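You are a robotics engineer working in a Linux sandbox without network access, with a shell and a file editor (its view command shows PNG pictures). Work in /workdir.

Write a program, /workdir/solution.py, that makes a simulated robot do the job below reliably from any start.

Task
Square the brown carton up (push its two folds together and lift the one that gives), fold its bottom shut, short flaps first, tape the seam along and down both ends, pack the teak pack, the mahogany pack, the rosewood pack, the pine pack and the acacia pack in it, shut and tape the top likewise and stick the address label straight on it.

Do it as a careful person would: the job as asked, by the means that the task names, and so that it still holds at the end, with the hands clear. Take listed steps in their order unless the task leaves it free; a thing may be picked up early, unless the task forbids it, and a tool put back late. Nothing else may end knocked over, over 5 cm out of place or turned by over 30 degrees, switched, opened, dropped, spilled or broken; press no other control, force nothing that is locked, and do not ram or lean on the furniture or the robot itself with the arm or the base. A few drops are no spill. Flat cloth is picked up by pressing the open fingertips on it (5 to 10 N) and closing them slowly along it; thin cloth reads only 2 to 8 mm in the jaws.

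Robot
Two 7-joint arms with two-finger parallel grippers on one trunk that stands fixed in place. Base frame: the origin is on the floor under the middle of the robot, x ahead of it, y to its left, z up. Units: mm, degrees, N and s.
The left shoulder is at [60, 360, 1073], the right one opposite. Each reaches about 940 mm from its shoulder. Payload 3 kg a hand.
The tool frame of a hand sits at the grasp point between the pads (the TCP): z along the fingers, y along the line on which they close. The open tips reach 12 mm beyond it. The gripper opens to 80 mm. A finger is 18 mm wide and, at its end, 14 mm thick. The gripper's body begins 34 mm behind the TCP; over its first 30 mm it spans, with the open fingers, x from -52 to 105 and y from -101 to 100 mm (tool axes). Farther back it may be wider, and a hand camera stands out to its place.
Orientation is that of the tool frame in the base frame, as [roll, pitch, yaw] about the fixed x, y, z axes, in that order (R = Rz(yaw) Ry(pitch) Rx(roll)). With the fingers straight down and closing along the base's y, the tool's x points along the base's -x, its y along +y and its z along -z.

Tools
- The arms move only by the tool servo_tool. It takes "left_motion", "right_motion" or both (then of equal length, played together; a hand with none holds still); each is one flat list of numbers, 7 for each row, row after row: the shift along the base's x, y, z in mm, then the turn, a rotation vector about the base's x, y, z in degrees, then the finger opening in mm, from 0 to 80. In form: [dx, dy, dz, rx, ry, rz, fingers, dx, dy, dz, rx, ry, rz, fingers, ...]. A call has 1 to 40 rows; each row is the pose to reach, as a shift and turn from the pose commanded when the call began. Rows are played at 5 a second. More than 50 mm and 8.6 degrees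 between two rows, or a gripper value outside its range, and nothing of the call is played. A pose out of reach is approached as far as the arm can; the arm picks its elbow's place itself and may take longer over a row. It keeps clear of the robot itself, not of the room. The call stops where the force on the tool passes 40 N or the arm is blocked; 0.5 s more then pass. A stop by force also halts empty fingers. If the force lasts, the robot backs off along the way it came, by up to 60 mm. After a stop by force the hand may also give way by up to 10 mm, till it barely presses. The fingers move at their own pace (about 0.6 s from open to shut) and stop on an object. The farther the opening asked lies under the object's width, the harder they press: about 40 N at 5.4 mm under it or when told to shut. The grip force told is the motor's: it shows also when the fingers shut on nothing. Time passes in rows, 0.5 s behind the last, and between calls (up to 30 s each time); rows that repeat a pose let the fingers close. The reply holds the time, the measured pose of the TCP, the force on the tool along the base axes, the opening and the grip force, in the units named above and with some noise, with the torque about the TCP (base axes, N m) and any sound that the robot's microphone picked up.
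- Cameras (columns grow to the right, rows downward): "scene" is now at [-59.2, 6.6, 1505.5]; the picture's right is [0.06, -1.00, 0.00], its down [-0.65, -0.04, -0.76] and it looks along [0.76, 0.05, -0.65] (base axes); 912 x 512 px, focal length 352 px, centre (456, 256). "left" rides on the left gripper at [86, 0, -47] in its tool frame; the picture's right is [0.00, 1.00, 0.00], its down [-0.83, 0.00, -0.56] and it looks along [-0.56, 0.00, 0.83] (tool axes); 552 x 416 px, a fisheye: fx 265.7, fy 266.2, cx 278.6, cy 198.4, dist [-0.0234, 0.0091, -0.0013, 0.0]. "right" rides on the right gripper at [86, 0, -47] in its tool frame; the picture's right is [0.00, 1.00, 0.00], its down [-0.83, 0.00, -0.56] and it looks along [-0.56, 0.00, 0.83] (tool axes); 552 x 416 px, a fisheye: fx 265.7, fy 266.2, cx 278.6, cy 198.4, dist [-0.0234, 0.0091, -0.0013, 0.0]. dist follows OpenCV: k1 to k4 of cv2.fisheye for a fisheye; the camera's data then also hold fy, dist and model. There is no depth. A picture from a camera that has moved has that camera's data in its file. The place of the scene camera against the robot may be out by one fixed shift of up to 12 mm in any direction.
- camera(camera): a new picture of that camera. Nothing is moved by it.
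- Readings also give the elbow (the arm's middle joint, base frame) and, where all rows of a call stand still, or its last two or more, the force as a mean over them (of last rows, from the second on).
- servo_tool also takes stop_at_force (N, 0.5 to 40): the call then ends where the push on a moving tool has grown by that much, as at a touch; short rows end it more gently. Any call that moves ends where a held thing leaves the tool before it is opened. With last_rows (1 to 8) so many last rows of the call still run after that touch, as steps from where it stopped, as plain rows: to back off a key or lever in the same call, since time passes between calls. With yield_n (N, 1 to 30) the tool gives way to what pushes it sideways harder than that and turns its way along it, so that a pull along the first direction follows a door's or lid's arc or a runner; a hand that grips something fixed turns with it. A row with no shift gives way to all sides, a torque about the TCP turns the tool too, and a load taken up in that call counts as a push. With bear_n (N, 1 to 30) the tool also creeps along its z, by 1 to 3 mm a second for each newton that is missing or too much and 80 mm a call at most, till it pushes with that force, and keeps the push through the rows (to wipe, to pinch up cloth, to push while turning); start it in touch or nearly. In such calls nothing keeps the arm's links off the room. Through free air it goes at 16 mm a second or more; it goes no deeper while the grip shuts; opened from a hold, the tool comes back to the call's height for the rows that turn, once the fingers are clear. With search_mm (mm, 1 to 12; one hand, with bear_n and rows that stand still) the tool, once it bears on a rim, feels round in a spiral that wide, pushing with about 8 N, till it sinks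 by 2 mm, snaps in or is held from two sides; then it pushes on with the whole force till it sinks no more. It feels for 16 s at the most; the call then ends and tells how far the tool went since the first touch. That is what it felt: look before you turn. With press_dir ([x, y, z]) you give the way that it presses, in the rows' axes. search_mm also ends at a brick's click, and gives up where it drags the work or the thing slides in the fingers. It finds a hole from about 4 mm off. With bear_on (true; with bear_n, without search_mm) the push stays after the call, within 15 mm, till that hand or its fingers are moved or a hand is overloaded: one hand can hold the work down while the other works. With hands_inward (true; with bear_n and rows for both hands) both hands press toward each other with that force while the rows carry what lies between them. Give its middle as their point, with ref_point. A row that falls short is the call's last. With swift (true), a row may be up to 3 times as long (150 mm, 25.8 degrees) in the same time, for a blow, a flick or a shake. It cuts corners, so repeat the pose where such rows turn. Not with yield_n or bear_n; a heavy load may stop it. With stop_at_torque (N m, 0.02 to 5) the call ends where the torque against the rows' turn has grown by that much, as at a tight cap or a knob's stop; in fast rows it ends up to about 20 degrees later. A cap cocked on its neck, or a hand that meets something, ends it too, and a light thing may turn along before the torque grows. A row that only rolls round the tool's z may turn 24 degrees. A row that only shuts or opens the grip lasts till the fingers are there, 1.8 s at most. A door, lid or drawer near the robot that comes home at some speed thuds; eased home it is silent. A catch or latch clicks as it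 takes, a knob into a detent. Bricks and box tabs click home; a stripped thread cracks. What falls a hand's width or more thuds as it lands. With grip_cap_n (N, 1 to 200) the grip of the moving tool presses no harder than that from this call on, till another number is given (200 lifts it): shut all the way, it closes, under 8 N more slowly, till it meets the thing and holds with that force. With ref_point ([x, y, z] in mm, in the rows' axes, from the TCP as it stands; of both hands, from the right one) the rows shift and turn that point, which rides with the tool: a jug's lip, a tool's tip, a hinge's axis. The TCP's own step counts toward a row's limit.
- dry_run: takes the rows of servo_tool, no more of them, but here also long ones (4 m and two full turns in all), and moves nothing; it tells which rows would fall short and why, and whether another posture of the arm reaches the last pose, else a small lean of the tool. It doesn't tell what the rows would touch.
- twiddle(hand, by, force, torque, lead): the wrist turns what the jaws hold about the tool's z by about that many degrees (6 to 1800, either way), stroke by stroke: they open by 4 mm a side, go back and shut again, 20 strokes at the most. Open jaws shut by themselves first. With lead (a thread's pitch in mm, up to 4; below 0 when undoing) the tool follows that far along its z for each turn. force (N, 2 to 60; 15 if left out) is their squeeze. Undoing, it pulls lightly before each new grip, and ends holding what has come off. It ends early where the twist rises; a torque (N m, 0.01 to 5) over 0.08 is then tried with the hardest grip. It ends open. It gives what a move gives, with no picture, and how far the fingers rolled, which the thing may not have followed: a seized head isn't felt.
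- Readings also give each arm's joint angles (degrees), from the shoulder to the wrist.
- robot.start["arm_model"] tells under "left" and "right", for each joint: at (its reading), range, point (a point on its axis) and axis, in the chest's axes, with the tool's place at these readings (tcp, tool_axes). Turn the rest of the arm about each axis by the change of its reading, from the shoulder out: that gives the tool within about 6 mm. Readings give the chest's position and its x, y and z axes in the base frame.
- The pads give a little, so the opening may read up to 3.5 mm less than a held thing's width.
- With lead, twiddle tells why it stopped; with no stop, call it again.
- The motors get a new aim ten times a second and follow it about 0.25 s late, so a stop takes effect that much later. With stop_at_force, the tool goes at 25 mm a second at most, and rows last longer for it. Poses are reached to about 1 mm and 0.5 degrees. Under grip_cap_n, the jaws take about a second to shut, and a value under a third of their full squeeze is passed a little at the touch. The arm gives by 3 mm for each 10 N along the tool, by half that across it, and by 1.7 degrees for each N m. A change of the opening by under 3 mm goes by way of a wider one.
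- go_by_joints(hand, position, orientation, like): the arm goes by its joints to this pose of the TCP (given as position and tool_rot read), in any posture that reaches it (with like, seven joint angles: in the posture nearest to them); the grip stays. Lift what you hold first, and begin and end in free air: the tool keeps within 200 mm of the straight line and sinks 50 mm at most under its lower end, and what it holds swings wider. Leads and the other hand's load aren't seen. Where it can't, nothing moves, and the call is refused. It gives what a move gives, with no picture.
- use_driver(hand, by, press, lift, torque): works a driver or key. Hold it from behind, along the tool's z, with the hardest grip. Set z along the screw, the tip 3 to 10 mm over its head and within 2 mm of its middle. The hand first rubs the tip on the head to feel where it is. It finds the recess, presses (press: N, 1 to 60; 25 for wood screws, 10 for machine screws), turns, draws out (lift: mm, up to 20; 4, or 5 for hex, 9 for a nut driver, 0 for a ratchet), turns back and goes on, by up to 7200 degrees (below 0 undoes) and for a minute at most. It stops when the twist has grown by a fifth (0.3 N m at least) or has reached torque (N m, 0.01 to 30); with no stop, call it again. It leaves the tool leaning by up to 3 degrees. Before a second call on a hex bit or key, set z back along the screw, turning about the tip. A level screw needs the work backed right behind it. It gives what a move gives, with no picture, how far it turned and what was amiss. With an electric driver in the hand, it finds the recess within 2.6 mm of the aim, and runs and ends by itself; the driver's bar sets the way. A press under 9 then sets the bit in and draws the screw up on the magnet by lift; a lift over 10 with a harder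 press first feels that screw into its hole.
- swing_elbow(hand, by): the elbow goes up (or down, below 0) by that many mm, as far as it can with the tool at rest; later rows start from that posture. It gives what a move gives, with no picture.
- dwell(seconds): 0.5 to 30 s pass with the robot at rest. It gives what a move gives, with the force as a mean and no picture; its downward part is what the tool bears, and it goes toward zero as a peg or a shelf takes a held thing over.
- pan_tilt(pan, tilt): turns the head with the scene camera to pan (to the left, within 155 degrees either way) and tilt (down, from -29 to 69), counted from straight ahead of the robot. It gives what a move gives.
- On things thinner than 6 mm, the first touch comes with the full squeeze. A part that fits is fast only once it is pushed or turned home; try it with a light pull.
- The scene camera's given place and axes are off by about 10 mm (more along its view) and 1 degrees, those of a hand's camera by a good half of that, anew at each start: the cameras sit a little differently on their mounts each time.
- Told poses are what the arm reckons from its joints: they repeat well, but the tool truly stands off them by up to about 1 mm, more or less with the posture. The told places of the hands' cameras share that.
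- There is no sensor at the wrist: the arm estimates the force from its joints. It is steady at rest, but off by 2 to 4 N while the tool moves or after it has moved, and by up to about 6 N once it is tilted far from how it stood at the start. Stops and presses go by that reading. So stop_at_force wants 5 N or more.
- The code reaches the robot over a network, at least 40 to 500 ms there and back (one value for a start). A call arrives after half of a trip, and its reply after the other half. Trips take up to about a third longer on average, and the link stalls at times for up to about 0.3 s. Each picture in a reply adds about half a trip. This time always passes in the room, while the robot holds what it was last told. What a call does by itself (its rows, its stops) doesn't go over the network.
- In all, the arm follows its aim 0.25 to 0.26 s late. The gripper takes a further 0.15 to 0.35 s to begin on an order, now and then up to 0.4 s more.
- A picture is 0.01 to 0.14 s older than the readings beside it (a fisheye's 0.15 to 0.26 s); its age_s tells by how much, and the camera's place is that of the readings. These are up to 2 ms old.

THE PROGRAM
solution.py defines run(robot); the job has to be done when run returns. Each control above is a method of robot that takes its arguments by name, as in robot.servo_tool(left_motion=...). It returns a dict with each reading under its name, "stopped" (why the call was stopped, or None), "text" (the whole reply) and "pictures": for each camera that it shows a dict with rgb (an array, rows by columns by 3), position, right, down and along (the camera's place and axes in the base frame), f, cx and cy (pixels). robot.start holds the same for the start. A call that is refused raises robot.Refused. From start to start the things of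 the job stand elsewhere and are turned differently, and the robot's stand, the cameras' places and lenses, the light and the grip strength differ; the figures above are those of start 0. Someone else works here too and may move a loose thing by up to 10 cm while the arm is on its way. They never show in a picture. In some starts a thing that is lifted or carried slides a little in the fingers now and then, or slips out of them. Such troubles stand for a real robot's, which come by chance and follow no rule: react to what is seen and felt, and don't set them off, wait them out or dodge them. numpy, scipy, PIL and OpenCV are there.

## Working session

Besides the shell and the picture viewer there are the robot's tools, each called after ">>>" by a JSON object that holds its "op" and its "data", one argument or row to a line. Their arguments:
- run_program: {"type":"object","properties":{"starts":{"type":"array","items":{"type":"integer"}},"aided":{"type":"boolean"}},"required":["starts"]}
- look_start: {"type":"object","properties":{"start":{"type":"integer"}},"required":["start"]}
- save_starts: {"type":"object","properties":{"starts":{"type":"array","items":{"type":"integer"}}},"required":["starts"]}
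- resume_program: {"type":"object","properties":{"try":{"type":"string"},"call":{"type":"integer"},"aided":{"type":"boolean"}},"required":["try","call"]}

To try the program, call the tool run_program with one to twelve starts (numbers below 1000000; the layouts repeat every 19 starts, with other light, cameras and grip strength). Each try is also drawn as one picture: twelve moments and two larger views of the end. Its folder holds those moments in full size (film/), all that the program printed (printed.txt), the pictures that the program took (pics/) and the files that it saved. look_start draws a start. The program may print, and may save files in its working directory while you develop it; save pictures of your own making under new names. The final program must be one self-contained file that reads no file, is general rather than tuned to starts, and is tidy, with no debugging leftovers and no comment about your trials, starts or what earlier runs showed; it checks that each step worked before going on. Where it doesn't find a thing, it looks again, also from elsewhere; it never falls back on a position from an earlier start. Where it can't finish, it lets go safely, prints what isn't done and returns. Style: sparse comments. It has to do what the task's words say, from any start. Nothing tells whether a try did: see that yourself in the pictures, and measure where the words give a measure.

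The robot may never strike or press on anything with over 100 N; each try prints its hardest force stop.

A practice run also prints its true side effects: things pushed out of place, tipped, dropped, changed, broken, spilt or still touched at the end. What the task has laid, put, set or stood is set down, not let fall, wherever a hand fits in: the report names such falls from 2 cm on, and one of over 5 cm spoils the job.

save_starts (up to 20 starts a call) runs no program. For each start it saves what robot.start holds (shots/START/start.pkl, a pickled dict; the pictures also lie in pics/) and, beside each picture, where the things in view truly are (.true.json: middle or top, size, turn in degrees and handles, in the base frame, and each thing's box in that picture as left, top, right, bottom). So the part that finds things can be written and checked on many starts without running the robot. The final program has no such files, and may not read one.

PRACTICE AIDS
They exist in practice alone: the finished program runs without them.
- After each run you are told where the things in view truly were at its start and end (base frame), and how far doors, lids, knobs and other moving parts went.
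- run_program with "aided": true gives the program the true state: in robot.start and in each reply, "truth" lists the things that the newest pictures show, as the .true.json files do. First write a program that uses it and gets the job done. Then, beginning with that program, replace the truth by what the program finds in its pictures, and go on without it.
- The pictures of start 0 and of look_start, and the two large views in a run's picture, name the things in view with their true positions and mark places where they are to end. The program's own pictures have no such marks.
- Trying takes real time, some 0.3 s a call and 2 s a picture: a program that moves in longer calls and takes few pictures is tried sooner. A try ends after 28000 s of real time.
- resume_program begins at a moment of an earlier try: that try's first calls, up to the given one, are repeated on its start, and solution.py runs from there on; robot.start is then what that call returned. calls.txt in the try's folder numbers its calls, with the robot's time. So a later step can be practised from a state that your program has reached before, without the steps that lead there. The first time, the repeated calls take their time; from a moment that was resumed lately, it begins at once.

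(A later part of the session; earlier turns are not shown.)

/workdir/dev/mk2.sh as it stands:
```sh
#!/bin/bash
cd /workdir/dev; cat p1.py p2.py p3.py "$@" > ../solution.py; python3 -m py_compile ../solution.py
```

```bash
cd /workdir/dev; sed -i "s/_RATE = .*/_RATE = {'gun': .008, 'pack': .018}/; s/_MOST = .*/_MOST = {'gun': 2, 'pack': 3}/" drop.py; ./mk2.sh dbg.py drop.py
```

```text
(no output)
```

>>> {"op": "run_program", "data": {
  "starts": [457,459,460,463,464,467,468,469,470,471,473,474],
  "aided": true
}}

```text
start 457: the program ran to its end; ended at 1588 s after 909 calls; force stops 1, the hardest at 40 N; side effects: none; picture: runs/069_start457/film.png
truly, at the start (base frame, mm): teak pack middle [600.0, 557.0, 754.0], turned -100.0 degrees; brown carton inside top [616.0, 199.0, 828.0], turned -75.0 degrees; mahogany pack middle [616.0, 440.0, 754.0], turned 13.0 degrees; rosewood pack middle [752.0, 439.0, 754.0], turned -128.0 degrees; pine pack middle [943.0, 470.0, 754.0], turned -6.0 degrees; acacia pack middle [826.0, 591.0, 754.0], turned -131.0 degrees; address label middle [768.0, -362.0, 815.0], turned -61.0 degrees; brown carton back wall middle [702.0, 46.0, 752.0], turned to 178.0 degrees (shut 90.0, open 0.0); brown carton back bottom flap middle [611.0, 23.0, 752.0], turned to 0.0 degrees (shut 90.0, open 0.0); brown carton back top flap middle [793.0, 70.0, 752.0], turned to 0.0 degrees (shut 90.0, open 0.0); red tape gun middle [811.0, -135.0, 769.0], turned 2.0 degrees; brown carton front bottom flap middle [569.0, 187.0, 742.0], turned to 0.0 degrees (shut 90.0, open 0.0); brown carton left wall middle [650.0, 245.0, 749.0], turned to 2.0 degrees (shut 90.0, open 0.0); brown carton left bottom flap middle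 [563.0, 222.0, 749.0], turned to 0.0 degrees (shut 90.0, open 0.0); brown carton front top flap middle [750.0, 234.0, 742.0], turned to 0.0 degrees (shut 90.0, open 0.0); brown carton left top flap middle [737.0, 267.0, 749.0], turned to 0.0 degrees (shut 90.0, open 0.0)
truly, at the end (base frame, mm): brown carton middle [683.0, -28.0, 792.0], turned -176.0 degrees; address label middle [653.0, 13.0, 845.0], turned 95.0 degrees
truly, parts that move: brown carton back wall turns from 90 (shut) to 0 (open) degrees: 178 at the start, 45.4 to 178 on the way, 90.3 at the end; brown carton back bottom flap turns from 90 (shut) to 0 (open) degrees: 0 at the start, 0 to 90.4 on the way, 90 at the end; brown carton back top flap turns from 90 (shut) to 0 (open) degrees: 0 at the start, -1.5 to 90.3 on the way, 90.1 at the end; brown carton front bottom flap turns from 90 (shut) to 0 (open) degrees: 0 at the start, 0 to 90.4 on the way, 90 at the end; brown carton left wall turns from 90 (shut) to 0 (open) degrees: 2 at the start, 2 to 134.6 on the way, 89.7 at the end; brown carton left bottom flap turns from 90 (shut) to 0 (open) degrees: 0 at the start, 0 to 152.6 on the way, 89.7 at the end; brown carton front top flap turns from 90 (shut) to 0 (open) degrees: 0 at the start, -1.4 to 90.3 on the way, 90.1 at the end; brown carton left top flap turns from 90 (shut) to 0 (open) degrees: 0 at the start, -0.3 to 137.3 on the way, 89.9 at the end
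t=634 #353 forced drop of pack at [636. 349. 975.]
t=634 #353 pack: forced drop
t=695 #396 forced drop of pack at [688.  57. 925.]
t=695 #396 pack: forced drop
t=798 #460 forced drop of pack at [706.  50. 863.]
t=798 #460 pack: forced drop
t=1192 #685 fold_long: stopped in row 12 (left hand): the force on the tool passed its limit 
t=1318 #751 forced drop of gun at [ 775. -153.  860.]
t=1318 #751 tape: forced drop
The carton is packed, taped and labelled.

start 459: the program ran to its end; ended at 438 s after 268 calls; force stops 0; side effects: none; picture: runs/069_start459/film.png
truly, at the start (base frame, mm): brown carton middle [722.0, 107.0, 742.0], turned -94.0 degrees; teak pack middle [639.0, 352.0, 754.0], turned -6.0 degrees; brown carton inside top [678.0, 110.0, 828.0], turned -94.0 degrees; mahogany pack middle [659.0, 476.0, 754.0], turned -8.0 degrees; rosewood pack middle [923.0, 191.0, 754.0], turned -125.0 degrees; pine pack middle [894.0, 432.0, 754.0], turned 85.0 degrees; acacia pack middle [755.0, 384.0, 754.0], turned 93.0 degrees; address label middle [638.0, -445.0, 815.0], turned -101.0 degrees; brown carton back bottom flap middle [616.0, -55.0, 752.0], turned to 0.0 degrees (shut 90.0, open 0.0); brown carton left bottom flap middle [635.0, 149.0, 749.0], turned to 0.0 degrees (shut 90.0, open 0.0); brown carton front bottom flap middle [629.0, 114.0, 742.0], turned to 0.0 degrees (shut 90.0, open 0.0); brown carton left wall middle [725.0, 142.0, 749.0], turned to 2.0 degrees (shut 90.0, open 0.0); brown carton back wall middle [710.0, -62.0, 752.0], turned to 178.0 degrees (shut 90.0, open 0.0); brown carton left top flap middle [815.0, 135.0, 749.0], turned to 0.0 degrees (shut 90.0, open 0.0); brown carton back top flap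 middle [803.0, -69.0, 752.0], turned to 0.0 degrees (shut 90.0, open 0.0); brown carton front top flap middle [816.0, 100.0, 742.0], turned to 0.0 degrees (shut 90.0, open 0.0)
truly, at the end (base frame, mm): brown carton middle [668.0, 69.0, 876.0], turned -176.0 degrees; teak pack middle [639.0, 352.0, 754.0], turned -6.0 degrees; brown carton inside top [674.0, -18.0, 921.0], turned -176.0 degrees; mahogany pack middle [659.0, 476.0, 754.0], turned -8.0 degrees; rosewood pack middle [923.0, 191.0, 754.0], turned -125.0 degrees; pine pack middle [894.0, 432.0, 754.0], turned 85.0 degrees; acacia pack middle [755.0, 384.0, 754.0], turned 93.0 degrees; address label middle [638.0, -445.0, 815.0], turned -101.0 degrees; label feeder middle [664.0, -451.0, 777.0], turned -101.0 degrees
truly, parts that move: brown carton back bottom flap turns from 90 (shut) to 0 (open) degrees: 0 at the start, 0 to 90.3 on the way, 52.7 at the end; brown carton left bottom flap turns from 90 (shut) to 0 (open) degrees: 0 at the start, 0 to 152.3 on the way, 90.5 at the end; brown carton front bottom flap turns from 90 (shut) to 0 (open) degrees: 0 at the start, 0 to 90.3 on the way, 52.9 at the end; brown carton left wall turns from 90 (shut) to 0 (open) degrees: 2 at the start, 2 to 134.3 on the way, 89.4 at the end; brown carton back wall turns from 90 (shut) to 0 (open) degrees: 178 at the start, 45.7 to 178 on the way, 90.6 at the end; brown carton left top flap turns from 90 (shut) to 0 (open) degrees: 0 at the start, 0 to 0 on the way, -0 at the end; brown carton back top flap turns from 90 (shut) to 0 (open) degrees: 0 at the start, -0.2 to 0.6 on the way, 0.2 at the end; brown carton front top flap turns from 90 (shut) to 0 (open) degrees: 0 at the start, 0 to 1.2 on the way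, 1.2 at the end
t=286 #157 tape: stopped in row 6 (right hand): the held thing left the tool; the comma
t=328 #189 forced drop of gun at [ 747. -274.  844.]
t=328 #189 tape: forced drop
t=384 #228 forced drop of gun at [ 675. -155. 1148.]
t=384 #228 tape: forced drop
t=428 #263 tape: it is nowhere to be seen
Stopped: it is nowhere to be seen. Not done: tape the bottom's seam and one end; turn the carton round; tape the bottom's other end; turn the carton; lay it on its side; stand it upright; pack the teak pack; pack the mahogany pack; pack the rosewood pack; pack the pine pack; pack the acacia pack; bring the carton to the middle; fold the top's short flaps; turn the carton; fold the top's long flaps; tape the top's seam and one end; turn the carton round; tape the top's other end; stick the label on; put the tape gun back

start 460: the program ran to its end; ended at 1626 s after 976 calls; force stops 0; side effects: none; picture: runs/069_start460/film.png
truly, at the start (base frame, mm): teak pack middle [635.0, 435.0, 754.0], turned -131.0 degrees; brown carton inside top [676.0, 36.0, 828.0], turned -106.0 degrees; mahogany pack middle [619.0, 256.0, 754.0], turned 59.0 degrees; rosewood pack middle [776.0, 222.0, 754.0], turned 5.0 degrees; pine pack middle [868.0, 345.0, 754.0], turned 70.0 degrees; acacia pack middle [741.0, 386.0, 754.0], turned 91.0 degrees; address label middle [762.0, -547.0, 815.0], turned -122.0 degrees; brown carton back bottom flap middle [581.0, -113.0, 752.0], turned to 0.0 degrees (shut 90.0, open 0.0); brown carton right bottom flap middle [575.0, -148.0, 745.0], turned to -0.0 degrees (shut 90.0, open 0.0); brown carton front bottom flap middle [629.0, 50.0, 742.0], turned to 0.0 degrees (shut 90.0, open 0.0); brown carton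 back wall middle [671.0, -140.0, 752.0], turned to 178.0 degrees (shut 90.0, open 0.0); brown carton left bottom flap middle [643.0, 82.0, 749.0], turned to 0.0 degrees (shut 90.0, open 0.0); brown carton left wall middle [729.0, 57.0, 749.0], turned to 2.0 degrees (shut 90.0, open 0.0); brown carton back top flap middle [761.0, -166.0, 752.0], turned to 0.0 degrees (shut 90.0, open 0.0); brown carton front top flap middle [809.0, -3.0, 742.0], turned to 0.0 degrees (shut 90.0, open 0.0); brown carton left top flap middle [815.0, 31.0, 749.0], turned to 0.0 degrees (shut 90.0, open 0.0)
truly, at the end (base frame, mm): brown carton middle [689.0, -106.0, 792.0], turned -176.0 degrees; address label middle [689.0, -62.0, 845.0], turned -85.0 degrees
truly, parts that move: brown carton back bottom flap turns from 90 (shut) to 0 (open) degrees: 0 at the start, 0 to 90.4 on the way, 90 at the end; brown carton right bottom flap turns from 90 (shut) to 0 (open) degrees: -0 at the start, -0 to 154.3 on the way, 89.7 at the end; brown carton front bottom flap turns from 90 (shut) to 0 (open) degrees: 0 at the start, -0.2 to 90.4 on the way, 90 at the end; brown carton back wall turns from 90 (shut) to 0 (open) degrees: 178 at the start, 45.6 to 178 on the way, 90.9 at the end; brown carton left bottom flap turns from 90 (shut) to 0 (open) degrees: 0 at the start, 0 to 153.9 on the way, 89.7 at the end; brown carton left wall turns from 90 (shut) to 0 (open) degrees: 2 at the start, 2 to 134.4 on the way, 89.1 at the end; brown carton back top flap turns from 90 (shut) to 0 (open) degrees: 0 at the start, -1.5 to 90.3 on the way, 90.1 at the end; brown carton front top flap turns from 90 (shut) to 0 (open) degrees: 0 at the start, -0.2 to 90.3 on the way, 90.1 at the end
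t=279 #148 forced drop of gun at [ 650. -270.  860.]
t=279 #148 tape: forced drop
t=376 #207 tape: stopped in row 8 (right hand): the held thing left the tool; the comma
t=656 #397 pack: the teak pack isn't between the fingers
t=703 #432 forced drop of pack at [676. 478. 935.]
t=703 #432 pack: forced drop
t=793 #489 forced drop of pack at [709. -22. 881.]
t=793 #489 pack: forced drop
t=954 #590 forced drop of pack at [713. -24. 848.]
t=1274 #780 forced drop of gun at [ 777. -353.  785.]
t=1274 #780 tape: forced drop
The carton is packed, taped and labelled.

start 463: the program ran to its end; ended at 1830 s after 895 calls; force stops 0; side effects: none; picture: runs/069_start463/film.png
truly, at the start (base frame, mm): brown carton middle [670.0, 198.0, 742.0], turned -69.0 degrees; teak pack middle [601.0, 392.0, 754.0], turned 168.0 degrees; brown carton inside top [628.0, 182.0, 828.0], turned -69.0 degrees; mahogany pack middle [785.0, 446.0, 754.0], turned -104.0 degrees; rosewood pack middle [922.0, 576.0, 754.0], turned 91.0 degrees; pine pack middle [898.0, 431.0, 754.0], turned 161.0 degrees; acacia pack middle [760.0, 574.0, 754.0], turned -173.0 degrees; address label middle [803.0, -354.0, 815.0], turned -91.0 degrees; brown carton back bottom flap middle [642.0, 6.0, 752.0], turned to 0.0 degrees (shut 90.0, open 0.0); brown carton back wall middle [730.0, 39.0, 752.0], turned to 178.0 degrees (shut 90.0, open 0.0); brown carton front bottom flap middle [582.0, 165.0, 742.0], turned to 0.0 degrees (shut 90.0, open 0.0); brown carton left bottom flap middle [574.0, 199.0, 749.0], turned to 0.0 degrees (shut 90.0, open 0.0); brown carton left wall middle [658.0, 231.0, 749.0], turned to 2.0 degrees (shut 90.0, open 0.0); brown carton back top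 flap middle [818.0, 72.0, 752.0], turned to 0.0 degrees (shut 90.0, open 0.0); red tape gun middle [764.0, -197.0, 769.0], turned -3.0 degrees; brown carton front top flap middle [758.0, 231.0, 742.0], turned to 0.0 degrees (shut 90.0, open 0.0)
truly, at the end (base frame, mm): brown carton middle [682.0, -47.0, 792.0], turned -177.0 degrees; address label middle [650.0, -6.0, 845.0], turned -87.0 degrees
truly, parts that move: brown carton back bottom flap turns from 90 (shut) to 0 (open) degrees: 0 at the start, 0 to 90.4 on the way, 90 at the end; brown carton back wall turns from 90 (shut) to 0 (open) degrees: 178 at the start, 45.2 to 178 on the way, 90.3 at the end; brown carton front bottom flap turns from 90 (shut) to 0 (open) degrees: 0 at the start, -0.3 to 90.4 on the way, 90 at the end; brown carton left bottom flap turns from 90 (shut) to 0 (open) degrees: 0 at the start, 0 to 153 on the way, 89.7 at the end; brown carton left wall turns from 90 (shut) to 0 (open) degrees: 2 at the start, 2 to 134.8 on the way, 89.7 at the end; brown carton back top flap turns from 90 (shut) to 0 (open) degrees: 0 at the start, -2 to 90.3 on the way, 90.1 at the end; brown carton front top flap turns from 90 (shut) to 0 (open) degrees: 0 at the start, -1.4 to 90.3 on the way, 90.1 at the end; brown carton left top flap turns from 90 (shut) to 0 (open) degrees: 0 at the start, -1.3 to 142 on the way, 89.9 at the end
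t=396 #170 forced drop of gun at [ 726. -211.  819.]
t=396 #170 tape: forced drop
t=779 #377 forced drop of pack at [687.  79. 975.]
t=779 #377 pack: forced drop
t=1129 #551 forced drop of pack at [825. 424. 855.]
t=1129 #551 pack: forced drop
The carton is packed, taped and labelled.

start 464: the program ran to its end; ended at 1545 s after 916 calls; force stops 0; side effects: none; picture: runs/069_start464/film.png
truly, at the start (base frame, mm): brown carton middle [675.0, 90.0, 742.0], turned -89.0 degrees; teak pack middle [782.0, 499.0, 754.0], turned -179.0 degrees; brown carton inside top [630.0, 90.0, 828.0], turned -89.0 degrees; mahogany pack middle [911.0, 298.0, 754.0], turned 170.0 degrees; rosewood pack middle [922.0, 152.0, 754.0], turned -118.0 degrees; pine pack middle [615.0, 455.0, 754.0], turned 81.0 degrees; acacia pack middle [727.0, 353.0, 754.0], turned 146.0 degrees; address label middle [691.0, -468.0, 815.0], turned -64.0 degrees; brown carton back wall middle [678.0, -79.0, 752.0], turned to 178.0 degrees (shut 90.0, open 0.0); brown carton back bottom flap middle [584.0, -81.0, 752.0], turned to 0.0 degrees (shut 90.0, open 0.0); brown carton back top flap middle [772.0, -78.0, 752.0], turned to 0.0 degrees (shut 90.0, open 0.0); red tape gun middle [785.0, -269.0, 769.0], turned -1.0 degrees; brown carton left bottom flap middle [584.0, 124.0, 749.0], turned to 0.0 degrees (shut 90.0, open 0.0); brown carton front bottom flap middle [581.0, 89.0, 742.0], turned to 0.0 degrees (shut 90.0, open 0.0); brown carton front top flap middle [769.0, 92.0, 742.0], turned to 0.0 degrees (shut 90.0, open 0.0); brown carton left wall middle [674.0, 126.0, 749.0], turned to 2.0 degrees (shut 90.0, open 0.0)
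truly, at the end (base frame, mm): brown carton middle [684.0, -106.0, 792.0], turned -176.0 degrees; address label middle [684.0, -65.0, 845.0], turned 94.0 degrees; label feeder middle [715.0, -456.0, 777.0], turned -64.0 degrees
truly, parts that move: brown carton back wall turns from 90 (shut) to 0 (open) degrees: 178 at the start, 45.7 to 178 on the way, 90.4 at the end; brown carton back bottom flap turns from 90 (shut) to 0 (open) degrees: 0 at the start, 0 to 90.3 on the way, 90 at the end; brown carton back top flap turns from 90 (shut) to 0 (open) degrees: 0 at the start, -1.5 to 90.3 on the way, 90.1 at the end; brown carton left bottom flap turns from 90 (shut) to 0 (open) degrees: 0 at the start, 0 to 151.8 on the way, 89.7 at the end; brown carton front bottom flap turns from 90 (shut) to 0 (open) degrees: 0 at the start, -0.2 to 90.3 on the way, 90 at the end; brown carton front top flap turns from 90 (shut) to 0 (open) degrees: 0 at the start, -1.5 to 90.3 on the way, 90.1 at the end; brown carton left wall turns from 90 (shut) to 0 (open) degrees: 2 at the start, 2 to 134.3 on the way, 89.6 at the end; brown carton left top flap turns from 90 (shut) to 0 (open) degrees: 0 at the start, -0.1 to 137.3 on the way, 89.9 at the end
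t=634 #368 forced drop of pack at [688. -22. 925.]
t=634 #368 pack: forced drop
t=936 #556 forced drop of pack at [656. -41. 975.]
t=936 #556 pack: forced drop
t=1181 #702 tape: stopped in row 2 (right hand): the held thing left the tool; the comma
t=1279 #758 forced drop of gun at [ 723. -268.  860.]
t=1279 #758 tape: forced drop
The carton is packed, taped and labelled.

start 467: the program ran to its end; ended at 447 s after 285 calls; force stops 1, the hardest at 40 N; side effects: none; picture: runs/069_start467/film.png
truly, at the start (base frame, mm): brown carton middle [719.0, -96.0, 742.0], turned -110.0 degrees; teak pack middle [910.0, 169.0, 754.0], turned -152.0 degrees; brown carton inside top [677.0, -80.0, 828.0], turned -110.0 degrees; mahogany pack middle [682.0, 279.0, 754.0], turned -151.0 degrees; rosewood pack middle [745.0, 131.0, 754.0], turned 154.0 degrees; pine pack middle [914.0, -123.0, 754.0], turned -96.0 degrees; acacia pack middle [879.0, 298.0, 754.0], turned -28.0 degrees; address label middle [661.0, -645.0, 815.0], turned -74.0 degrees; brown carton back bottom flap middle [572.0, -223.0, 752.0], turned to 0.0 degrees (shut 90.0, open 0.0); brown carton back wall middle [660.0, -255.0, 752.0], turned to 178.0 degrees (shut 90.0, open 0.0); brown carton back top flap middle [748.0, -288.0, 752.0], turned to 0.0 degrees (shut 90.0, open 0.0); brown carton front bottom flap middle [631.0, -63.0, 742.0], turned to 0.0 degrees (shut 90.0, open 0.0); brown carton left bottom flap middle [647.0, -32.0, 749.0], turned to 0.0 degrees (shut 90.0, open 0.0); red tape gun middle [749.0, -463.0, 769.0], turned 2.0 degrees; brown carton left wall middle [731.0, -63.0, 749.0], turned to 2.0 degrees (shut 90.0, open 0.0); brown carton front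 top flap middle [807.0, -128.0, 742.0], turned to 0.0 degrees (shut 90.0, open 0.0)
truly, at the end (base frame, mm): brown carton middle [661.0, 51.0, 876.0], turned -176.0 degrees; teak pack middle [910.0, 169.0, 754.0], turned -152.0 degrees; brown carton inside top [667.0, -35.0, 921.0], turned -176.0 degrees; mahogany pack middle [682.0, 279.0, 754.0], turned -151.0 degrees; rosewood pack middle [745.0, 131.0, 754.0], turned 154.0 degrees; pine pack middle [914.0, -123.0, 754.0], turned -96.0 degrees; acacia pack middle [879.0, 298.0, 754.0], turned -28.0 degrees; address label middle [661.0, -645.0, 815.0], turned -74.0 degrees; label feeder middle [686.0, -638.0, 777.0], turned -74.0 degrees; face veneer middle [607.0, 704.0, 759.0], turned -91.0 degrees
truly, parts that move: brown carton back bottom flap turns from 90 (shut) to 0 (open) degrees: 0 at the start, 0 to 90.3 on the way, 90.3 at the end; brown carton back wall turns from 90 (shut) to 0 (open) degrees: 178 at the start, 46.1 to 178 on the way, 91.8 at the end; brown carton back top flap turns from 90 (shut) to 0 (open) degrees: 0 at the start, 0 to 1 on the way, 0.7 at the end; brown carton front bottom flap turns from 90 (shut) to 0 (open) degrees: 0 at the start, -0.2 to 90.3 on the way, 33.8 at the end; brown carton left bottom flap turns from 90 (shut) to 0 (open) degrees: 0 at the start, 0 to 153.8 on the way, 91.3 at the end; brown carton left wall turns from 90 (shut) to 0 (open) degrees: 2 at the start, 2 to 133.9 on the way, 88.2 at the end; brown carton front top flap turns from 90 (shut) to 0 (open) degrees: 0 at the start, 0 to 6.5 on the way, 6.5 at the end; brown carton right top flap turns from 90 (shut) to 0 (open) degrees: -0 at the start, -0 to -0 on the way, -0 at the end
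t=296 #167 forced drop of gun at [ 651. -302.  922.]
t=296 #167 tape: forced drop
t=352 #206 forced drop of gun at [ 744.  -99. 1150.]
t=352 #206 tape: forced drop
t=397 #242 tape: it is nowhere to be seen
t=439 #278 tape: stopped in row 7 (right hand): the force on the tool passed its limit 
Stopped: stopped in row 7 (right hand): the force on the tool passed its limit at 40 N (the readings are from after the stop); the commanded pose is now the measured one. Not done: tape the bottom's seam and one end; turn the carton round; tape the bottom's other end; turn the carton; lay it on its side; stand it upright; pack the teak pack; pack the mahogany pack; pack the rosewood pack; pack the pine pack; pack the acacia pack; bring the carton to the middle; fold the top's short flaps; turn the carton; fold the top's long flaps; tape the top's seam and one end; turn the carton round; tape the top's other end; stick the label on; put the tape gun back

start 468: the program ran to its end; ended at 640 s after 418 calls; force stops 0; side effects: none; picture: runs/069_start468/film.png
truly, at the start (base frame, mm): brown carton middle [679.0, 92.0, 742.0], turned -92.0 degrees; teak pack middle [598.0, 352.0, 754.0], turned 39.0 degrees; brown carton inside top [634.0, 93.0, 828.0], turned -92.0 degrees; mahogany pack middle [794.0, 278.0, 754.0], turned -109.0 degrees; rosewood pack middle [913.0, 333.0, 754.0], turned 4.0 degrees; pine pack middle [878.0, 498.0, 754.0], turned 132.0 degrees; acacia pack middle [626.0, 533.0, 754.0], turned -96.0 degrees; address label middle [746.0, -459.0, 815.0], turned -83.0 degrees; brown carton back wall middle [674.0, -78.0, 752.0], turned to 178.0 degrees (shut 90.0, open 0.0); brown carton back bottom flap middle [580.0, -75.0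, 752.0], turned to 0.0 degrees (shut 90.0, open 0.0); brown carton back top flap middle [768.0, -81.0, 752.0], turned to 0.0 degrees (shut 90.0, open 0.0); red tape gun middle [810.0, -288.0, 769.0], turned -5.0 degrees; brown carton front bottom flap middle [585.0, 94.0, 742.0], turned to 0.0 degrees (shut 90.0, open 0.0); brown carton front top flap middle [773.0, 89.0, 742.0], turned to 0.0 degrees (shut 90.0, open 0.0); brown carton left wall middle [680.0, 127.0, 749.0], turned to 2.0 degrees (shut 90.0, open 0.0); brown carton left bottom flap middle [590.0, 129.0, 749.0], turned to 0.0 degrees (shut 90.0, open 0.0)
truly, at the end (base frame, mm): brown carton middle [682.0, -107.0, 876.0], turned 4.0 degrees; teak pack middle [598.0, 352.0, 754.0], turned 39.0 degrees; brown carton inside top [676.0, -21.0, 921.0], turned 4.0 degrees; mahogany pack middle [794.0, 278.0, 754.0], turned -109.0 degrees; rosewood pack middle [913.0, 333.0, 754.0], turned 4.0 degrees; pine pack middle [878.0, 498.0, 754.0], turned 132.0 degrees; acacia pack middle [626.0, 533.0, 754.0], turned -96.0 degrees; address label middle [746.0, -459.0, 815.0], turned -83.0 degrees
truly, parts that move: brown carton back wall turns from 90 (shut) to 0 (open) degrees: 178 at the start, 45.4 to 178 on the way, 90.3 at the end; brown carton back bottom flap turns from 90 (shut) to 0 (open) degrees: 0 at the start, 0 to 90.4 on the way, 90.1 at the end; brown carton back top flap turns from 90 (shut) to 0 (open) degrees: 0 at the start, -0.5 to 0.8 on the way, 0.5 at the end; brown carton front bottom flap turns from 90 (shut) to 0 (open) degrees: 0 at the start, -0.1 to 90.4 on the way, 90.3 at the end; brown carton front top flap turns from 90 (shut) to 0 (open) degrees: 0 at the start, -0.4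 to 1.2 on the way, -0.2 at the end; brown carton left wall turns from 90 (shut) to 0 (open) degrees: 2 at the start, 2 to 134.6 on the way, 89.7 at the end; brown carton left bottom flap turns from 90 (shut) to 0 (open) degrees: 0 at the start, 0 to 154.5 on the way, 91.9 at the end; brown carton left top flap turns from 90 (shut) to 0 (open) degrees: 0 at the start, 0 to 0 on the way, -0 at the end
t=278 #159 tape: stopped in row 2 (right hand): the held thing left the tool; the comma
t=391 #229 forced drop of gun at [ 654. -192. 1148.]
t=391 #229 tape: forced drop
t=498 #311 tape: it is nowhere to be seen
t=541 #345 tape: it is nowhere to be seen
t=586 #379 tape: it is nowhere to be seen
t=630 #413 tape: it is nowhere to be seen
Stopped: it is nowhere to be seen. Not done: tape the bottom's other end; turn the carton; lay it on its side; stand it upright; pack the teak pack; pack the mahogany pack; pack the rosewood pack; pack the pine pack; pack the acacia pack; bring the carton to the middle; fold the top's short flaps; turn the carton; fold the top's long flaps; tape the top's seam and one end; turn the carton round; tape the top's other end; stick the label on; put the tape gun back

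start 469: the program ran to its end; ended at 457 s after 270 calls; force stops 0; side effects: none; picture: runs/069_start469/film.png
truly, at the start (base frame, mm): teak pack middle [592.0, 481.0, 754.0], turned 45.0 degrees; brown carton inside top [685.0, 215.0, 828.0], turned -90.0 degrees; mahogany pack middle [929.0, 425.0, 754.0], turned -86.0 degrees; rosewood pack middle [718.0, 420.0, 754.0], turned 122.0 degrees; pine pack middle [942.0, 312.0, 754.0], turned -87.0 degrees; acacia pack middle [678.0, 602.0, 754.0], turned -125.0 degrees; address label middle [725.0, -315.0, 815.0], turned -90.0 degrees; brown carton back bottom flap middle [636.0, 45.0, 752.0], turned to 0.0 degrees (shut 90.0, open 0.0); brown carton right bottom flap middle [640.0, 10.0, 745.0], turned to -0.0 degrees (shut 90.0, open 0.0); brown carton back wall middle [730.0, 45.0, 752.0], turned to 178.0 degrees (shut 90.0, open 0.0); brown carton left bottom flap middle [640.0, 250.0, 749.0], turned to 0.0 degrees (shut 90.0, open 0.0); brown carton front bottom flap middle [636.0, 215.0, 742.0], turned to 0.0 degrees (shut 90.0, open 0.0); brown carton left wall middle [730.0, 250.0, 749.0], turned to 2.0 degrees (shut 90.0, open 0.0); red tape gun middle [744.0, -163.0, 769.0], turned 5.0 degrees
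truly, at the end (base frame, mm): brown carton middle [669.0, 211.0, 876.0], turned -176.0 degrees; teak pack middle [592.0, 481.0, 754.0], turned 45.0 degrees; brown carton inside top [676.0, 125.0, 921.0], turned -176.0 degrees; mahogany pack middle [929.0, 425.0, 754.0], turned -86.0 degrees; rosewood pack middle [718.0, 420.0, 754.0], turned 122.0 degrees; pine pack middle [942.0, 312.0, 754.0], turned -87.0 degrees; acacia pack middle [678.0, 602.0, 754.0], turned -125.0 degrees; address label middle [725.0, -315.0, 815.0], turned -90.0 degrees; brown carton front bottom flap middle [672.0, 177.0, 953.0], turned to 52.8 degrees (shut 90.0, open 0.0); brown carton right bottom flap middle [595.0, 118.0, 922.0], turned to 91.7 degrees (shut 90.0, open 0.0); brown carton right wall middle [552.0, 115.0, 876.0], turned to 88.8 degrees (shut 90.0, open 0.0)
truly, parts that move: brown carton back bottom flap turns from 90 (shut) to 0 (open) degrees: 0 at the start, 0 to 90.4 on the way, 52.9 at the end; brown carton right bottom flap turns from 90 (shut) to 0 (open) degrees: -0 at the start, -0 to 154.1 on the way, 91.7 at the end; brown carton back wall turns from 90 (shut) to 0 (open) degrees: 178 at the start, 45.9 to 178 on the way, 91.2 at the end; brown carton left bottom flap turns from 90 (shut) to 0 (open) degrees: 0 at the start, 0 to 153.3 on the way, 91.4 at the end; brown carton front bottom flap turns from 90 (shut) to 0 (open) degrees: 0 at the start, -0.2 to 90.4 on the way, 52.8 at the end; brown carton left wall turns from 90 (shut) to 0 (open) degrees: 2 at the start, 2 to 134.1 on the way, 88.8 at the end; brown carton back top flap turns from 90 (shut) to 0 (open) degrees: 0 at the start, 0 to 1.1 on the way, 1.1 at the end; brown carton left top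 flap turns from 90 (shut) to 0 (open) degrees: 0 at the start, 0 to 0 on the way, -0 at the end
t=313 #165 forced drop of gun at [651. -93. 983.]
t=313 #165 tape: forced drop
t=358 #199 tape: it is nowhere to be seen
t=402 #232 tape: it is nowhere to be seen
t=447 #265 tape: it is nowhere to be seen
Stopped: it is nowhere to be seen. Not done: tape the bottom's seam and one end; turn the carton round; tape the bottom's other end; turn the carton; lay it on its side; stand it upright; pack the teak pack; pack the mahogany pack; pack the rosewood pack; pack the pine pack; pack the acacia pack; bring the carton to the middle; fold the top's short flaps; turn the carton; fold the top's long flaps; tape the top's seam and one end; turn the carton round; tape the top's other end; stick the label on; put the tape gun back

start 470: the program ran to its end; ended at 1329 s after 849 calls; force stops 5, the hardest at 50 N; side effects: acacia pack was dropped, not set down; mahogany pack was dropped, not set down; picture: runs/069_start470/film.png
truly, at the start (base frame, mm): brown carton middle [677.0, -6.0, 742.0], turned -92.0 degrees; teak pack middle [602.0, 220.0, 754.0], turned -108.0 degrees; brown carton inside top [632.0, -4.0, 828.0], turned -92.0 degrees; mahogany pack middle [740.0, 256.0, 754.0], turned -113.0 degrees; rosewood pack middle [925.0, 171.0, 754.0], turned 72.0 degrees; pine pack middle [873.0, 297.0, 754.0], turned -81.0 degrees; acacia pack middle [746.0, 436.0, 754.0], turned 116.0 degrees; address label middle [694.0, -554.0, 815.0], turned -109.0 degrees; brown carton back bottom flap middle [578.0, -172.0, 752.0], turned to 0.0 degrees (shut 90.0, open 0.0); brown carton right bottom flap middle [581.0, -208.0, 745.0], turned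 to -0.0 degrees (shut 90.0, open 0.0); brown carton back wall middle [672.0, -175.0, 752.0], turned to 178.0 degrees (shut 90.0, open 0.0); brown carton back top flap middle [766.0, -178.0, 752.0], turned to 0.0 degrees (shut 90.0, open 0.0); brown carton front bottom flap middle [583.0, -3.0, 742.0], turned to 0.0 degrees (shut 90.0, open 0.0); red tape gun middle [782.0, -407.0, 769.0], turned 0.0 degrees; brown carton left bottom flap middle [588.0, 32.0, 749.0], turned to 0.0 degrees (shut 90.0, open 0.0); brown carton left wall middle [678.0, 30.0, 749.0], turned to 2.0 degrees (shut 90.0, open 0.0)
truly, at the end (base frame, mm): brown carton middle [684.0, 76.0, 792.0], turned 4.0 degrees; mahogany pack middle [790.0, -16.0, 761.0], turned -84.0 degrees; pine pack middle [687.0, -24.0, 785.0], turned -82.0 degrees; acacia pack middle [741.0, -26.0, 770.0], turned 90.0 degrees; address label middle [694.0, -554.0, 815.0], turned -109.0 degrees; label feeder middle [718.0, -563.0, 777.0], turned -109.0 degrees
truly, parts that move: brown carton back bottom flap turns from 90 (shut) to 0 (open) degrees: 0 at the start, 0 to 90.3 on the way, 90 at the end; brown carton right bottom flap turns from 90 (shut) to 0 (open) degrees: -0 at the start, -0 to 154.2 on the way, 89.7 at the end; brown carton back wall turns from 90 (shut) to 0 (open) degrees: 178 at the start, 45.7 to 178 on the way, 91.3 at the end; brown carton back top flap turns from 90 (shut) to 0 (open) degrees: 0 at the start, -1.5 to 4 on the way, 1.3 at the end; brown carton front bottom flap turns from 90 (shut) to 0 (open) degrees: 0 at the start, -0.3 to 90.3 on the way, 90 at the end; brown carton left bottom flap turns from 90 (shut) to 0 (open) degrees: 0 at the start, 0 to 153 on the way,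 89.7 at the end; brown carton left wall turns from 90 (shut) to 0 (open) degrees: 2 at the start, 2 to 134.3 on the way, 88.7 at the end; brown carton left top flap turns from 90 (shut) to 0 (open) degrees: 0 at the start, -0.2 to 142 on the way, 86.3 at the end
t=266 #145 tape: stopped in row 6 (right hand): the force on the tool passed its limit 
t=384 #216 forced drop of gun at [ 749. -362.  860.]
t=384 #216 tape: forced drop
t=484 #293 forced drop of gun at [ 728. -348.  779.]
t=494 #300 tape: forced drop
t=773 #484 forced drop of pack at [701.  37. 975.]
t=773 #484 pack: forced drop
t=1010 #638 forced drop of pack at [658. -60. 955.]
t=1010 #638 pack: forced drop
t=1092 #696 forced drop of pack at [665. -19. 975.]
t=1092 #696 pack: forced drop
t=1234 #778 fold_long: stopped in row 9 (left hand): the force on the tool passed its limit a
t=1261 #799 fold_long: stopped in row 9 (left hand): the force on the tool passed its limit a
t=1288 #820 fold_long: stopped in row 9 (right hand): the force on the tool passed its limit 
t=1317 #841 fold_long: stopped in row 9 (left hand): the force on the tool passed its limit a
Stopped: stopped in row 9 (left hand): the force on the tool passed its limit at 48 N (the readings are from after the stop); the commanded pose is now the measured one. Not done: fold the top's long flaps; tape the top's seam and one end; turn the carton round; tape the top's other end; stick the label on; put the tape gun back

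start 471: the program ran to its end; ended at 1227 s after 801 calls; force stops 0; side effects: rosewood pack was dropped, not set down; acacia pack was dropped, not set down; rosewood pack was let fall 14 cm into its place; acacia pack was let fall 11 cm into its place; picture: runs/069_start471/film.png
truly, at the start (base frame, mm): teak pack middle [632.0, 587.0, 754.0], turned -43.0 degrees; brown carton inside top [623.0, 152.0, 828.0], turned -83.0 degrees; mahogany pack middle [608.0, 383.0, 754.0], turned 141.0 degrees; rosewood pack middle [722.0, 421.0, 754.0], turned 78.0 degrees; pine pack middle [825.0, 380.0, 754.0], turned -109.0 degrees; acacia pack middle [893.0, 241.0, 754.0], turned -54.0 degrees; address label middle [661.0, -381.0, 815.0], turned -128.0 degrees; brown carton left bottom flap middle [574.0, 181.0, 749.0], turned to 0.0 degrees (shut 90.0, open 0.0); brown carton front bottom flap middle [574.0, 146.0, 742.0], turned to 0.0 degrees (shut 90.0, open 0.0); brown carton left wall middle [663.0, 192.0, 749.0], turned to 2.0 degrees (shut 90.0, open 0.0); brown carton back bottom flap middle [595.0, -23.0, 752.0], turned to 0.0 degrees (shut 90.0, open 0.0); brown carton right bottom flap middle [603.0, -57.0, 745.0], turned to -0.0 degrees (shut 90.0, open 0.0); brown carton back wall middle [688.0, -11.0, 752.0], turned to 178.0 degrees (shut 90.0, open 0.0); brown carton left top flap middle [752.0, 203.0, 749.0], turned to 0.0 degrees (shut 90.0, open 0.0); brown carton front top flap middle [760.0, 169.0, 742.0], turned to 0.0 degrees (shut 90.0, open 0.0)
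truly, at the end (base frame, mm): brown carton middle [557.0, -80.0, 792.0], turned 90.0 degrees; pine pack middle [666.0, -81.0, 785.0], turned -178.0 degrees; acacia pack middle [636.0, -72.0, 813.0], turned 1.0 degrees; address label middle [661.0, -381.0, 815.0], turned -128.0 degrees; brown carton left top flap middle [645.0, -201.0, 882.0], turned to -0.0 degrees (shut 90.0, open 0.0); label feeder middle [682.0, -396.0, 777.0], turned -128.0 degrees
truly, parts that move: brown carton left bottom flap turns from 90 (shut) to 0 (open) degrees: 0 at the start, 0 to 153.5 on the way, 89.8 at the end; brown carton front bottom flap turns from 90 (shut) to 0 (open) degrees: 0 at the start, -0.1 to 90.4 on the way, 90 at the end; brown carton left wall turns from 90 (shut) to 0 (open) degrees: 2 at the start, 2 to 134.2 on the way, 89.4 at the end; brown carton back bottom flap turns from 90 (shut) to 0 (open) degrees: 0 at the start, 0 to 90.4 on the way, 90 at the end; brown carton right bottom flap turns from 90 (shut) to 0 (open) degrees: -0 at the start, -0 to 155 on the way, 89.8 at the end; brown carton back wall turns from 90 (shut) to 0 (open) degrees: 178 at the start, 45.8 to 178 on the way, 90.6 at the end; brown carton left top flap turns from 90 (shut) to 0 (open) degrees: 0 at the start, 0 to 0 on the way, -0 at the end; brown carton front top flap turns from 90 (shut) to 0 (open) degrees: 0 at the start, -1.5 to 1.3 on the way, -0.4 at the end
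t=423 #240 forced drop of gun at [ 651. -259.  901.]
t=423 #240 tape: forced drop
t=524 #306 forced drop of gun at [ 655. -197. 1127.]
t=524 #306 tape: forced drop
t=794 #493 forced drop of pack at [693. -26. 920.]
t=794 #493 pack: forced drop
t=943 #594 pack: stopped in row 5 (left hand): the held thing left the tool; the comman
t=997 #633 pack: stopped in row 8 (left hand): the held thing left the tool; the comman
t=1088 #700 forced drop of pack at [739.  61. 975.]
t=1088 #700 pack: forced drop
t=1219 #796 forced drop of pack at [657. -80. 955.]
t=1219 #796 pack: forced drop
Stopped: forced drop. Not done: pack the acacia pack; bring the carton to the middle; fold the top's short flaps; turn the carton; fold the top's long flaps; tape the top's seam and one end; turn the carton round; tape the top's other end; stick the label on; put the tape gun back

start 473: the program ran to its end; ended at 1628 s after 988 calls; force stops 0; side effects: none; picture: runs/069_start473/film.png
truly, at the start (base frame, mm): brown carton middle [730.0, 15.0, 742.0], turned -90.0 degrees; teak pack middle [595.0, 256.0, 754.0], turned 167.0 degrees; brown carton inside top [685.0, 15.0, 828.0], turned -90.0 degrees; mahogany pack middle [921.0, 215.0, 754.0], turned -13.0 degrees; rosewood pack middle [780.0, 193.0, 754.0], turned -85.0 degrees; pine pack middle [834.0, 353.0, 754.0], turned 69.0 degrees; acacia pack middle [650.0, 412.0, 754.0], turned -142.0 degrees; address label middle [725.0, -515.0, 815.0], turned -90.0 degrees; brown carton back bottom flap middle [636.0, -155.0, 752.0], turned to 0.0 degrees (shut 90.0, open 0.0); brown carton back wall middle [730.0, -155.0, 752.0], turned to 178.0 degrees (shut 90.0, open 0.0); red tape gun middle [744.0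, -363.0, 769.0], turned 5.0 degrees; brown carton back top flap middle [824.0, -155.0, 752.0], turned to 0.0 degrees (shut 90.0, open 0.0); brown carton front bottom flap middle [636.0, 15.0, 742.0], turned to 0.0 degrees (shut 90.0, open 0.0); label feeder middle [751.0, -515.0, 777.0], turned -90.0 degrees; brown carton left bottom flap middle [640.0, 50.0, 749.0], turned to 0.0 degrees (shut 90.0, open 0.0); brown carton left wall middle [730.0, 50.0, 749.0], turned to 2.0 degrees (shut 90.0, open 0.0)
truly, at the end (base frame, mm): brown carton middle [681.0, -107.0, 792.0], turned -175.0 degrees; address label middle [680.0, -63.0, 845.0], turned 95.0 degrees
truly, parts that move: brown carton back bottom flap turns from 90 (shut) to 0 (open) degrees: 0 at the start, 0 to 90.4 on the way, 90 at the end; brown carton back wall turns from 90 (shut) to 0 (open) degrees: 178 at the start, 46 to 178 on the way, 90.3 at the end; brown carton back top flap turns from 90 (shut) to 0 (open) degrees: 0 at the start, -1.5 to 90.3 on the way, 90.1 at the end; brown carton front bottom flap turns from 90 (shut) to 0 (open) degrees: 0 at the start, 0 to 90.4 on the way, 90 at the end; brown carton left bottom flap turns from 90 (shut) to 0 (open) degrees: 0 at the start, 0 to 151.3 on the way, 89.7 at the end; brown carton left wall turns from 90 (shut) to 0 (open) degrees: 2 at the start, 2 to 134 on the way, 89.7 at the end; brown carton left top flap turns from 90 (shut) to 0 (open) degrees: 0 at the start, 0 to 137.3 on the way, 89.9 at the end; brown carton right bottom flap turns from 90 (shut) to 0 (open) degrees: -0 at the start, -0 to 155.3 on the way, 89.7 at the end
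t=609 #364 forced drop of pack at [688. -32. 906.]
t=609 #364 pack: forced drop
t=861 #524 forced drop of pack at [758. 167. 975.]
t=861 #524 pack: forced drop
t=1348 #825 forced drop of gun at [ 656. -210. 1019.]
t=1348 #825 tape: forced drop
The carton is packed, taped and labelled.

start 474: the program ran to its end; ended at 1704 s after 1021 calls; force stops 1, the hardest at 43 N; side effects: teak pack was dropped, not set down; picture: runs/069_start474/film.png
truly, at the start (base frame, mm): brown carton middle [707.0, 121.0, 742.0], turned -103.0 degrees; teak pack middle [602.0, 391.0, 754.0], turned -112.0 degrees; brown carton inside top [664.0, 132.0, 828.0], turned -103.0 degrees; mahogany pack middle [682.0, 352.0, 754.0], turned -94.0 degrees; rosewood pack middle [773.0, 336.0, 754.0], turned -80.0 degrees; pine pack middle [910.0, 178.0, 754.0], turned 85.0 degrees; acacia pack middle [877.0, 351.0, 754.0], turned 13.0 degrees; address label middle [640.0, -434.0, 815.0], turned -99.0 degrees; brown carton left bottom flap middle [628.0, 176.0, 749.0], turned to 0.0 degrees (shut 90.0, open 0.0); brown carton back bottom flap middle [576.0, -22.0, 752.0], turned to 0.0 degrees (shut 90.0, open 0.0); brown carton right bottom flap middle [572.0, -57.0, 745.0], turned to -0.0 degrees (shut 90.0, open 0.0); brown carton front bottom flap middle [616.0, 143.0, 742.0], turned to 0.0 degrees (shut 90.0, open 0.0); brown carton back wall middle [668.0, -44.0, 752.0], turned to 178.0 degrees (shut 90.0, open 0.0); brown carton left wall middle [715.0, 156.0, 749.0], turned to 2.0 degrees (shut 90.0, open 0.0)
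truly, at the end (base frame, mm): brown carton middle [684.0, -107.0, 792.0], turned -176.0 degrees; address label middle [675.0, -61.0, 845.0], turned -91.0 degrees; label feeder middle [665.0, -438.0, 777.0], turned -99.0 degrees
truly, parts that move: brown carton left bottom flap turns from 90 (shut) to 0 (open) degrees: 0 at the start, 0 to 153.7 on the way, 89.7 at the end; brown carton back bottom flap turns from 90 (shut) to 0 (open) degrees: 0 at the start, 0 to 90.4 on the way, 90 at the end; brown carton right bottom flap turns from 90 (shut) to 0 (open) degrees: -0 at the start, -0 to 153.3 on the way, 89.7 at the end; brown carton front bottom flap turns from 90 (shut) to 0 (open) degrees: 0 at the start, -0.4 to 90.4 on the way, 90 at the end; brown carton back wall turns from 90 (shut) to 0 (open) degrees: 178 at the start, 45.6 to 178 on the way, 90.2 at the end; brown carton left wall turns from 90 (shut) to 0 (open) degrees: 2 at the start, 2 to 134.4 on the way, 89.8 at the end; brown carton back top flap turns from 90 (shut) to 0 (open) degrees: 0 at the start, -1.5 to 90.3 on the way, 90.1 at the end; brown carton right top flap turns from 90 (shut) to 0 (open) degrees: -0 at the start, -0.6 to 137.2 on the way, 89.8 at the end
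t=617 #363 forced drop of pack at [672.  62. 975.]
t=617 #363 pack: forced drop
t=817 #488 forced drop of pack at [742. 207. 975.]
t=817 #488 pack: forced drop
t=948 #574 forced drop of pack at [818. 225. 785.]
t=948 #574 pack: forced drop
t=1187 #714 fold_long: stopped in row 12 (right hand): the force on the tool passed its limit
t=1434 #859 forced drop of gun at [ 651. -260.  889.]
t=1434 #859 tape: forced drop
t=1577 #941 tidy: it is nowhere to be seen
t=1617 #966 tidy: it is nowhere to be seen
t=1656 #991 tidy: it is nowhere to be seen
t=1694 #1016 tidy: it is nowhere to be seen
Stopped: it is nowhere to be seen. Not done: put the tape gun back
```

```bash
cd /workdir/dev; cat gp.py; python3 gp.py ../runs/069_start* 2>&1 | cut -c1-260 | head -90
```

```text
import sys,glob,pickle,re
# true poses of a thing in the pictures after each drop
for run in sys.argv[1:]:
    L=open('/workdir/runs/%s/log.txt'%run).read().split('\n'); want=None; n=0
    for i,l in enumerate(L):
        m=re.match(r'#(\d+)',l)
        if m: n=int(m.group(1)); last=l
        if 'FORCED DROP' in l or 'left the tool' in l and l.startswith('  !!'):
            nxt=l if 'FORCED' in l else L[i+1]
            kind='gun' if 'gun' in l or 'tape' in nxt else 'pack'
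            pos=re.search(r'\[[^]]*\]',nxt).group(0); got=None
            if kind=='pack':
                wood=[x for x in L[:i] if x.startswith('STEP')][-1].split("'")[1]
            for f in sorted(glob.glob('/workdir/runs/%s/[0-9]*.pkl'%run),key=lambda f:int(re.search(r'/(\d+)[a-z]\.pkl',f).group(1))):
                k=int(re.search(r'/(\d+)[a-z]\.pkl',f).group(1))
                if n<k<n+45:
                    for t in pickle.load(open(f,'rb'))['truth']:
                        if t['name']==('red tape gun' if kind=='gun' else wood+' pack') and not got: got=(k,t)
            print(run[-3:],n,'forced' if 'FORCED' in l else 'REAL',kind if kind=='gun' else wood,pos,got and (got[0],*[got[1].get(k) for k in ('centre','yaw','tilt','foot_top_z')]))
457 353 forced teak [636. 349. 975.] (364, [621.0, 351.0, 754.0], -146.0, 0, [740.0, 768.0])
457 396 forced teak [688.  57. 925.] (407, [689.0, 57.0, 758.0], -180.0, 0, [744.0, 772.0])
457 460 forced mahogany [706.  50. 863.] (471, [706.0, 50.0, 758.0], -1.0, 0, [743.0, 772.0])
457 751 forced gun [ 775. -153.  860.] None
459 156 REAL gun [ 749. -275.  829.] (175, [783.0, -254.0, 769.0], 7.0, 0, [740.0, 798.0])
459 189 forced gun [ 747. -274.  844.] (207, [768.0, -256.0, 769.0], 0.0, 0, [740.0, 798.0])
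459 228 forced gun [ 675. -155. 1148.] None
460 148 forced gun [ 650. -270.  860.] (167, [687.0, -253.0, 769.0], 2.0, 0, [740.0, 798.0])
460 206 REAL gun [ 777. -354.  854.] None
460 432 forced teak [676. 478. 935.] (443, [688.0, 472.0, 754.0], -129.0, 0, [740.0, 768.0])
460 489 forced teak [709. -22. 881.] (500, [708.0, -22.0, 758.0], 180.0, 0, [744.0, 772.0])
460 590 forced rosewood [713. -24. 848.] (593, [712.0, -24.0, 758.0], -1.0, 0, [743.0, 772.0])
460 780 forced gun [ 777. -353.  785.] (799, [817.0, -334.0, 769.0], 2.0, 0, [740.0, 798.0])
463 170 forced gun [ 726. -211.  819.] None
463 377 forced teak [687.  79. 975.] (388, [684.0, 66.0, 760.0], 179.0, 6, [744.0, 777.0])
463 403 REAL teak [704.  14. 786.] (407, [690.0, 56.0, 758.0], -180.0, 0, [744.0, 772.0])
463 551 forced pine [825. 424. 855.] (562, [824.0, 423.0, 754.0], 168.0, 0, [740.0, 768.0])
464 368 forced teak [688. -22. 925.] (379, [687.0, -21.0, 758.0], 179.0, 0, [744.0, 772.0])
464 556 forced pine [656. -41. 975.] (567, [656.0, -39.0, 786.0], -180.0, 0, [771.0, 800.0])
464 701 REAL gun [ 749. -267.  833.] (721, [772.0, -263.0, 769.0], -15.0, 0, [740.0, 798.0])
464 758 forced gun [ 723. -268.  860.] None
467 167 forced gun [ 651. -302.  922.] (185, [636.0, -301.0, 769.0], -5.0, 0, [740.0, 798.0])
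467 206 forced gun [ 744.  -99. 1150.] (219, [659.0, -83.0, 1015.0], -176.0, 90, [859.0, 1172.0])
468 158 REAL gun [ 777. -282.  834.] (178, [797.0, -287.0, 769.0], -10.0, 0, [740.0, 798.0])
468 229 forced gun [ 654. -192. 1148.] None
469 165 forced gun [651. -93. 983.] (177, [594.0, -49.0, 781.0], 6.0, 90, [643.0, 919.0])
470 216 forced gun [ 749. -362.  860.] None
470 293 forced gun [ 728. -348.  779.] (318, [805.0, -363.0, 769.0], 1.0, 0, [740.0, 798.0])
470 484 forced mahogany [701.  37. 975.] (495, [696.0, 33.0, 761.0], -24.0, 0, [747.0, 775.0])
470 638 forced pine [658. -60. 955.] (649, [654.0, -59.0, 786.0], -1.0, 0, [772.0, 800.0])
470 696 forced acacia [665. -19. 975.] (707, [665.0, -11.0, 770.0], 175.0, 90, [747.0, 793.0])
471 240 forced gun [ 651. -259.  901.] (259, [722.0, -271.0, 769.0], 11.0, 0, [740.0, 798.0])
471 306 forced gun [ 655. -197. 1127.] None
471 493 forced rosewood [693. -26. 920.] (504, [688.0, -26.0, 758.0], 178.0, 0, [744.0, 772.0])
471 593 REAL acacia [821. 252. 815.] (605, [831.0, 259.0, 754.0], -62.0, 0, [740.0, 768.0])
471 631 REAL acacia [725.  45. 974.] (644, [792.0, 180.0, 754.0], -44.0, 0, [740.0, 768.0])
471 700 forced acacia [739.  61. 975.] (711, [789.0, 97.0, 763.0], -20.0, 90, [740.0, 786.0])
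471 796 forced acacia [657. -80. 955.] None
473 364 forced teak [688. -32. 906.] (375, [686.0, -31.0, 758.0], -180.0, 0, [744.0, 772.0])
473 524 forced rosewood [758. 167. 975.] (536, [758.0, 167.0, 754.0], -64.0, 0, [740.0, 768.0])
473 825 forced gun [ 656. -210. 1019.] (839, [741.0, -234.0, 767.0], -9.0, 176, [727.0, 808.0])
474 363 forced teak [672.  62. 975.] (374, [673.0, 61.0, 761.0], -164.0, 0, [747.0, 775.0])
474 488 forced rosewood [742. 207. 975.] (499, [739.0, 209.0, 754.0], -54.0, 0, [740.0, 768.0])
474 574 forced pine [818. 225. 785.] (586, [821.0, 227.0, 754.0], 86.0, 0, [740.0, 768.0])
474 859 forced gun [ 651. -260.  889.] (872, [763.0, -140.0, 819.0], -65.0, 90, [692.0, 945.0])
```

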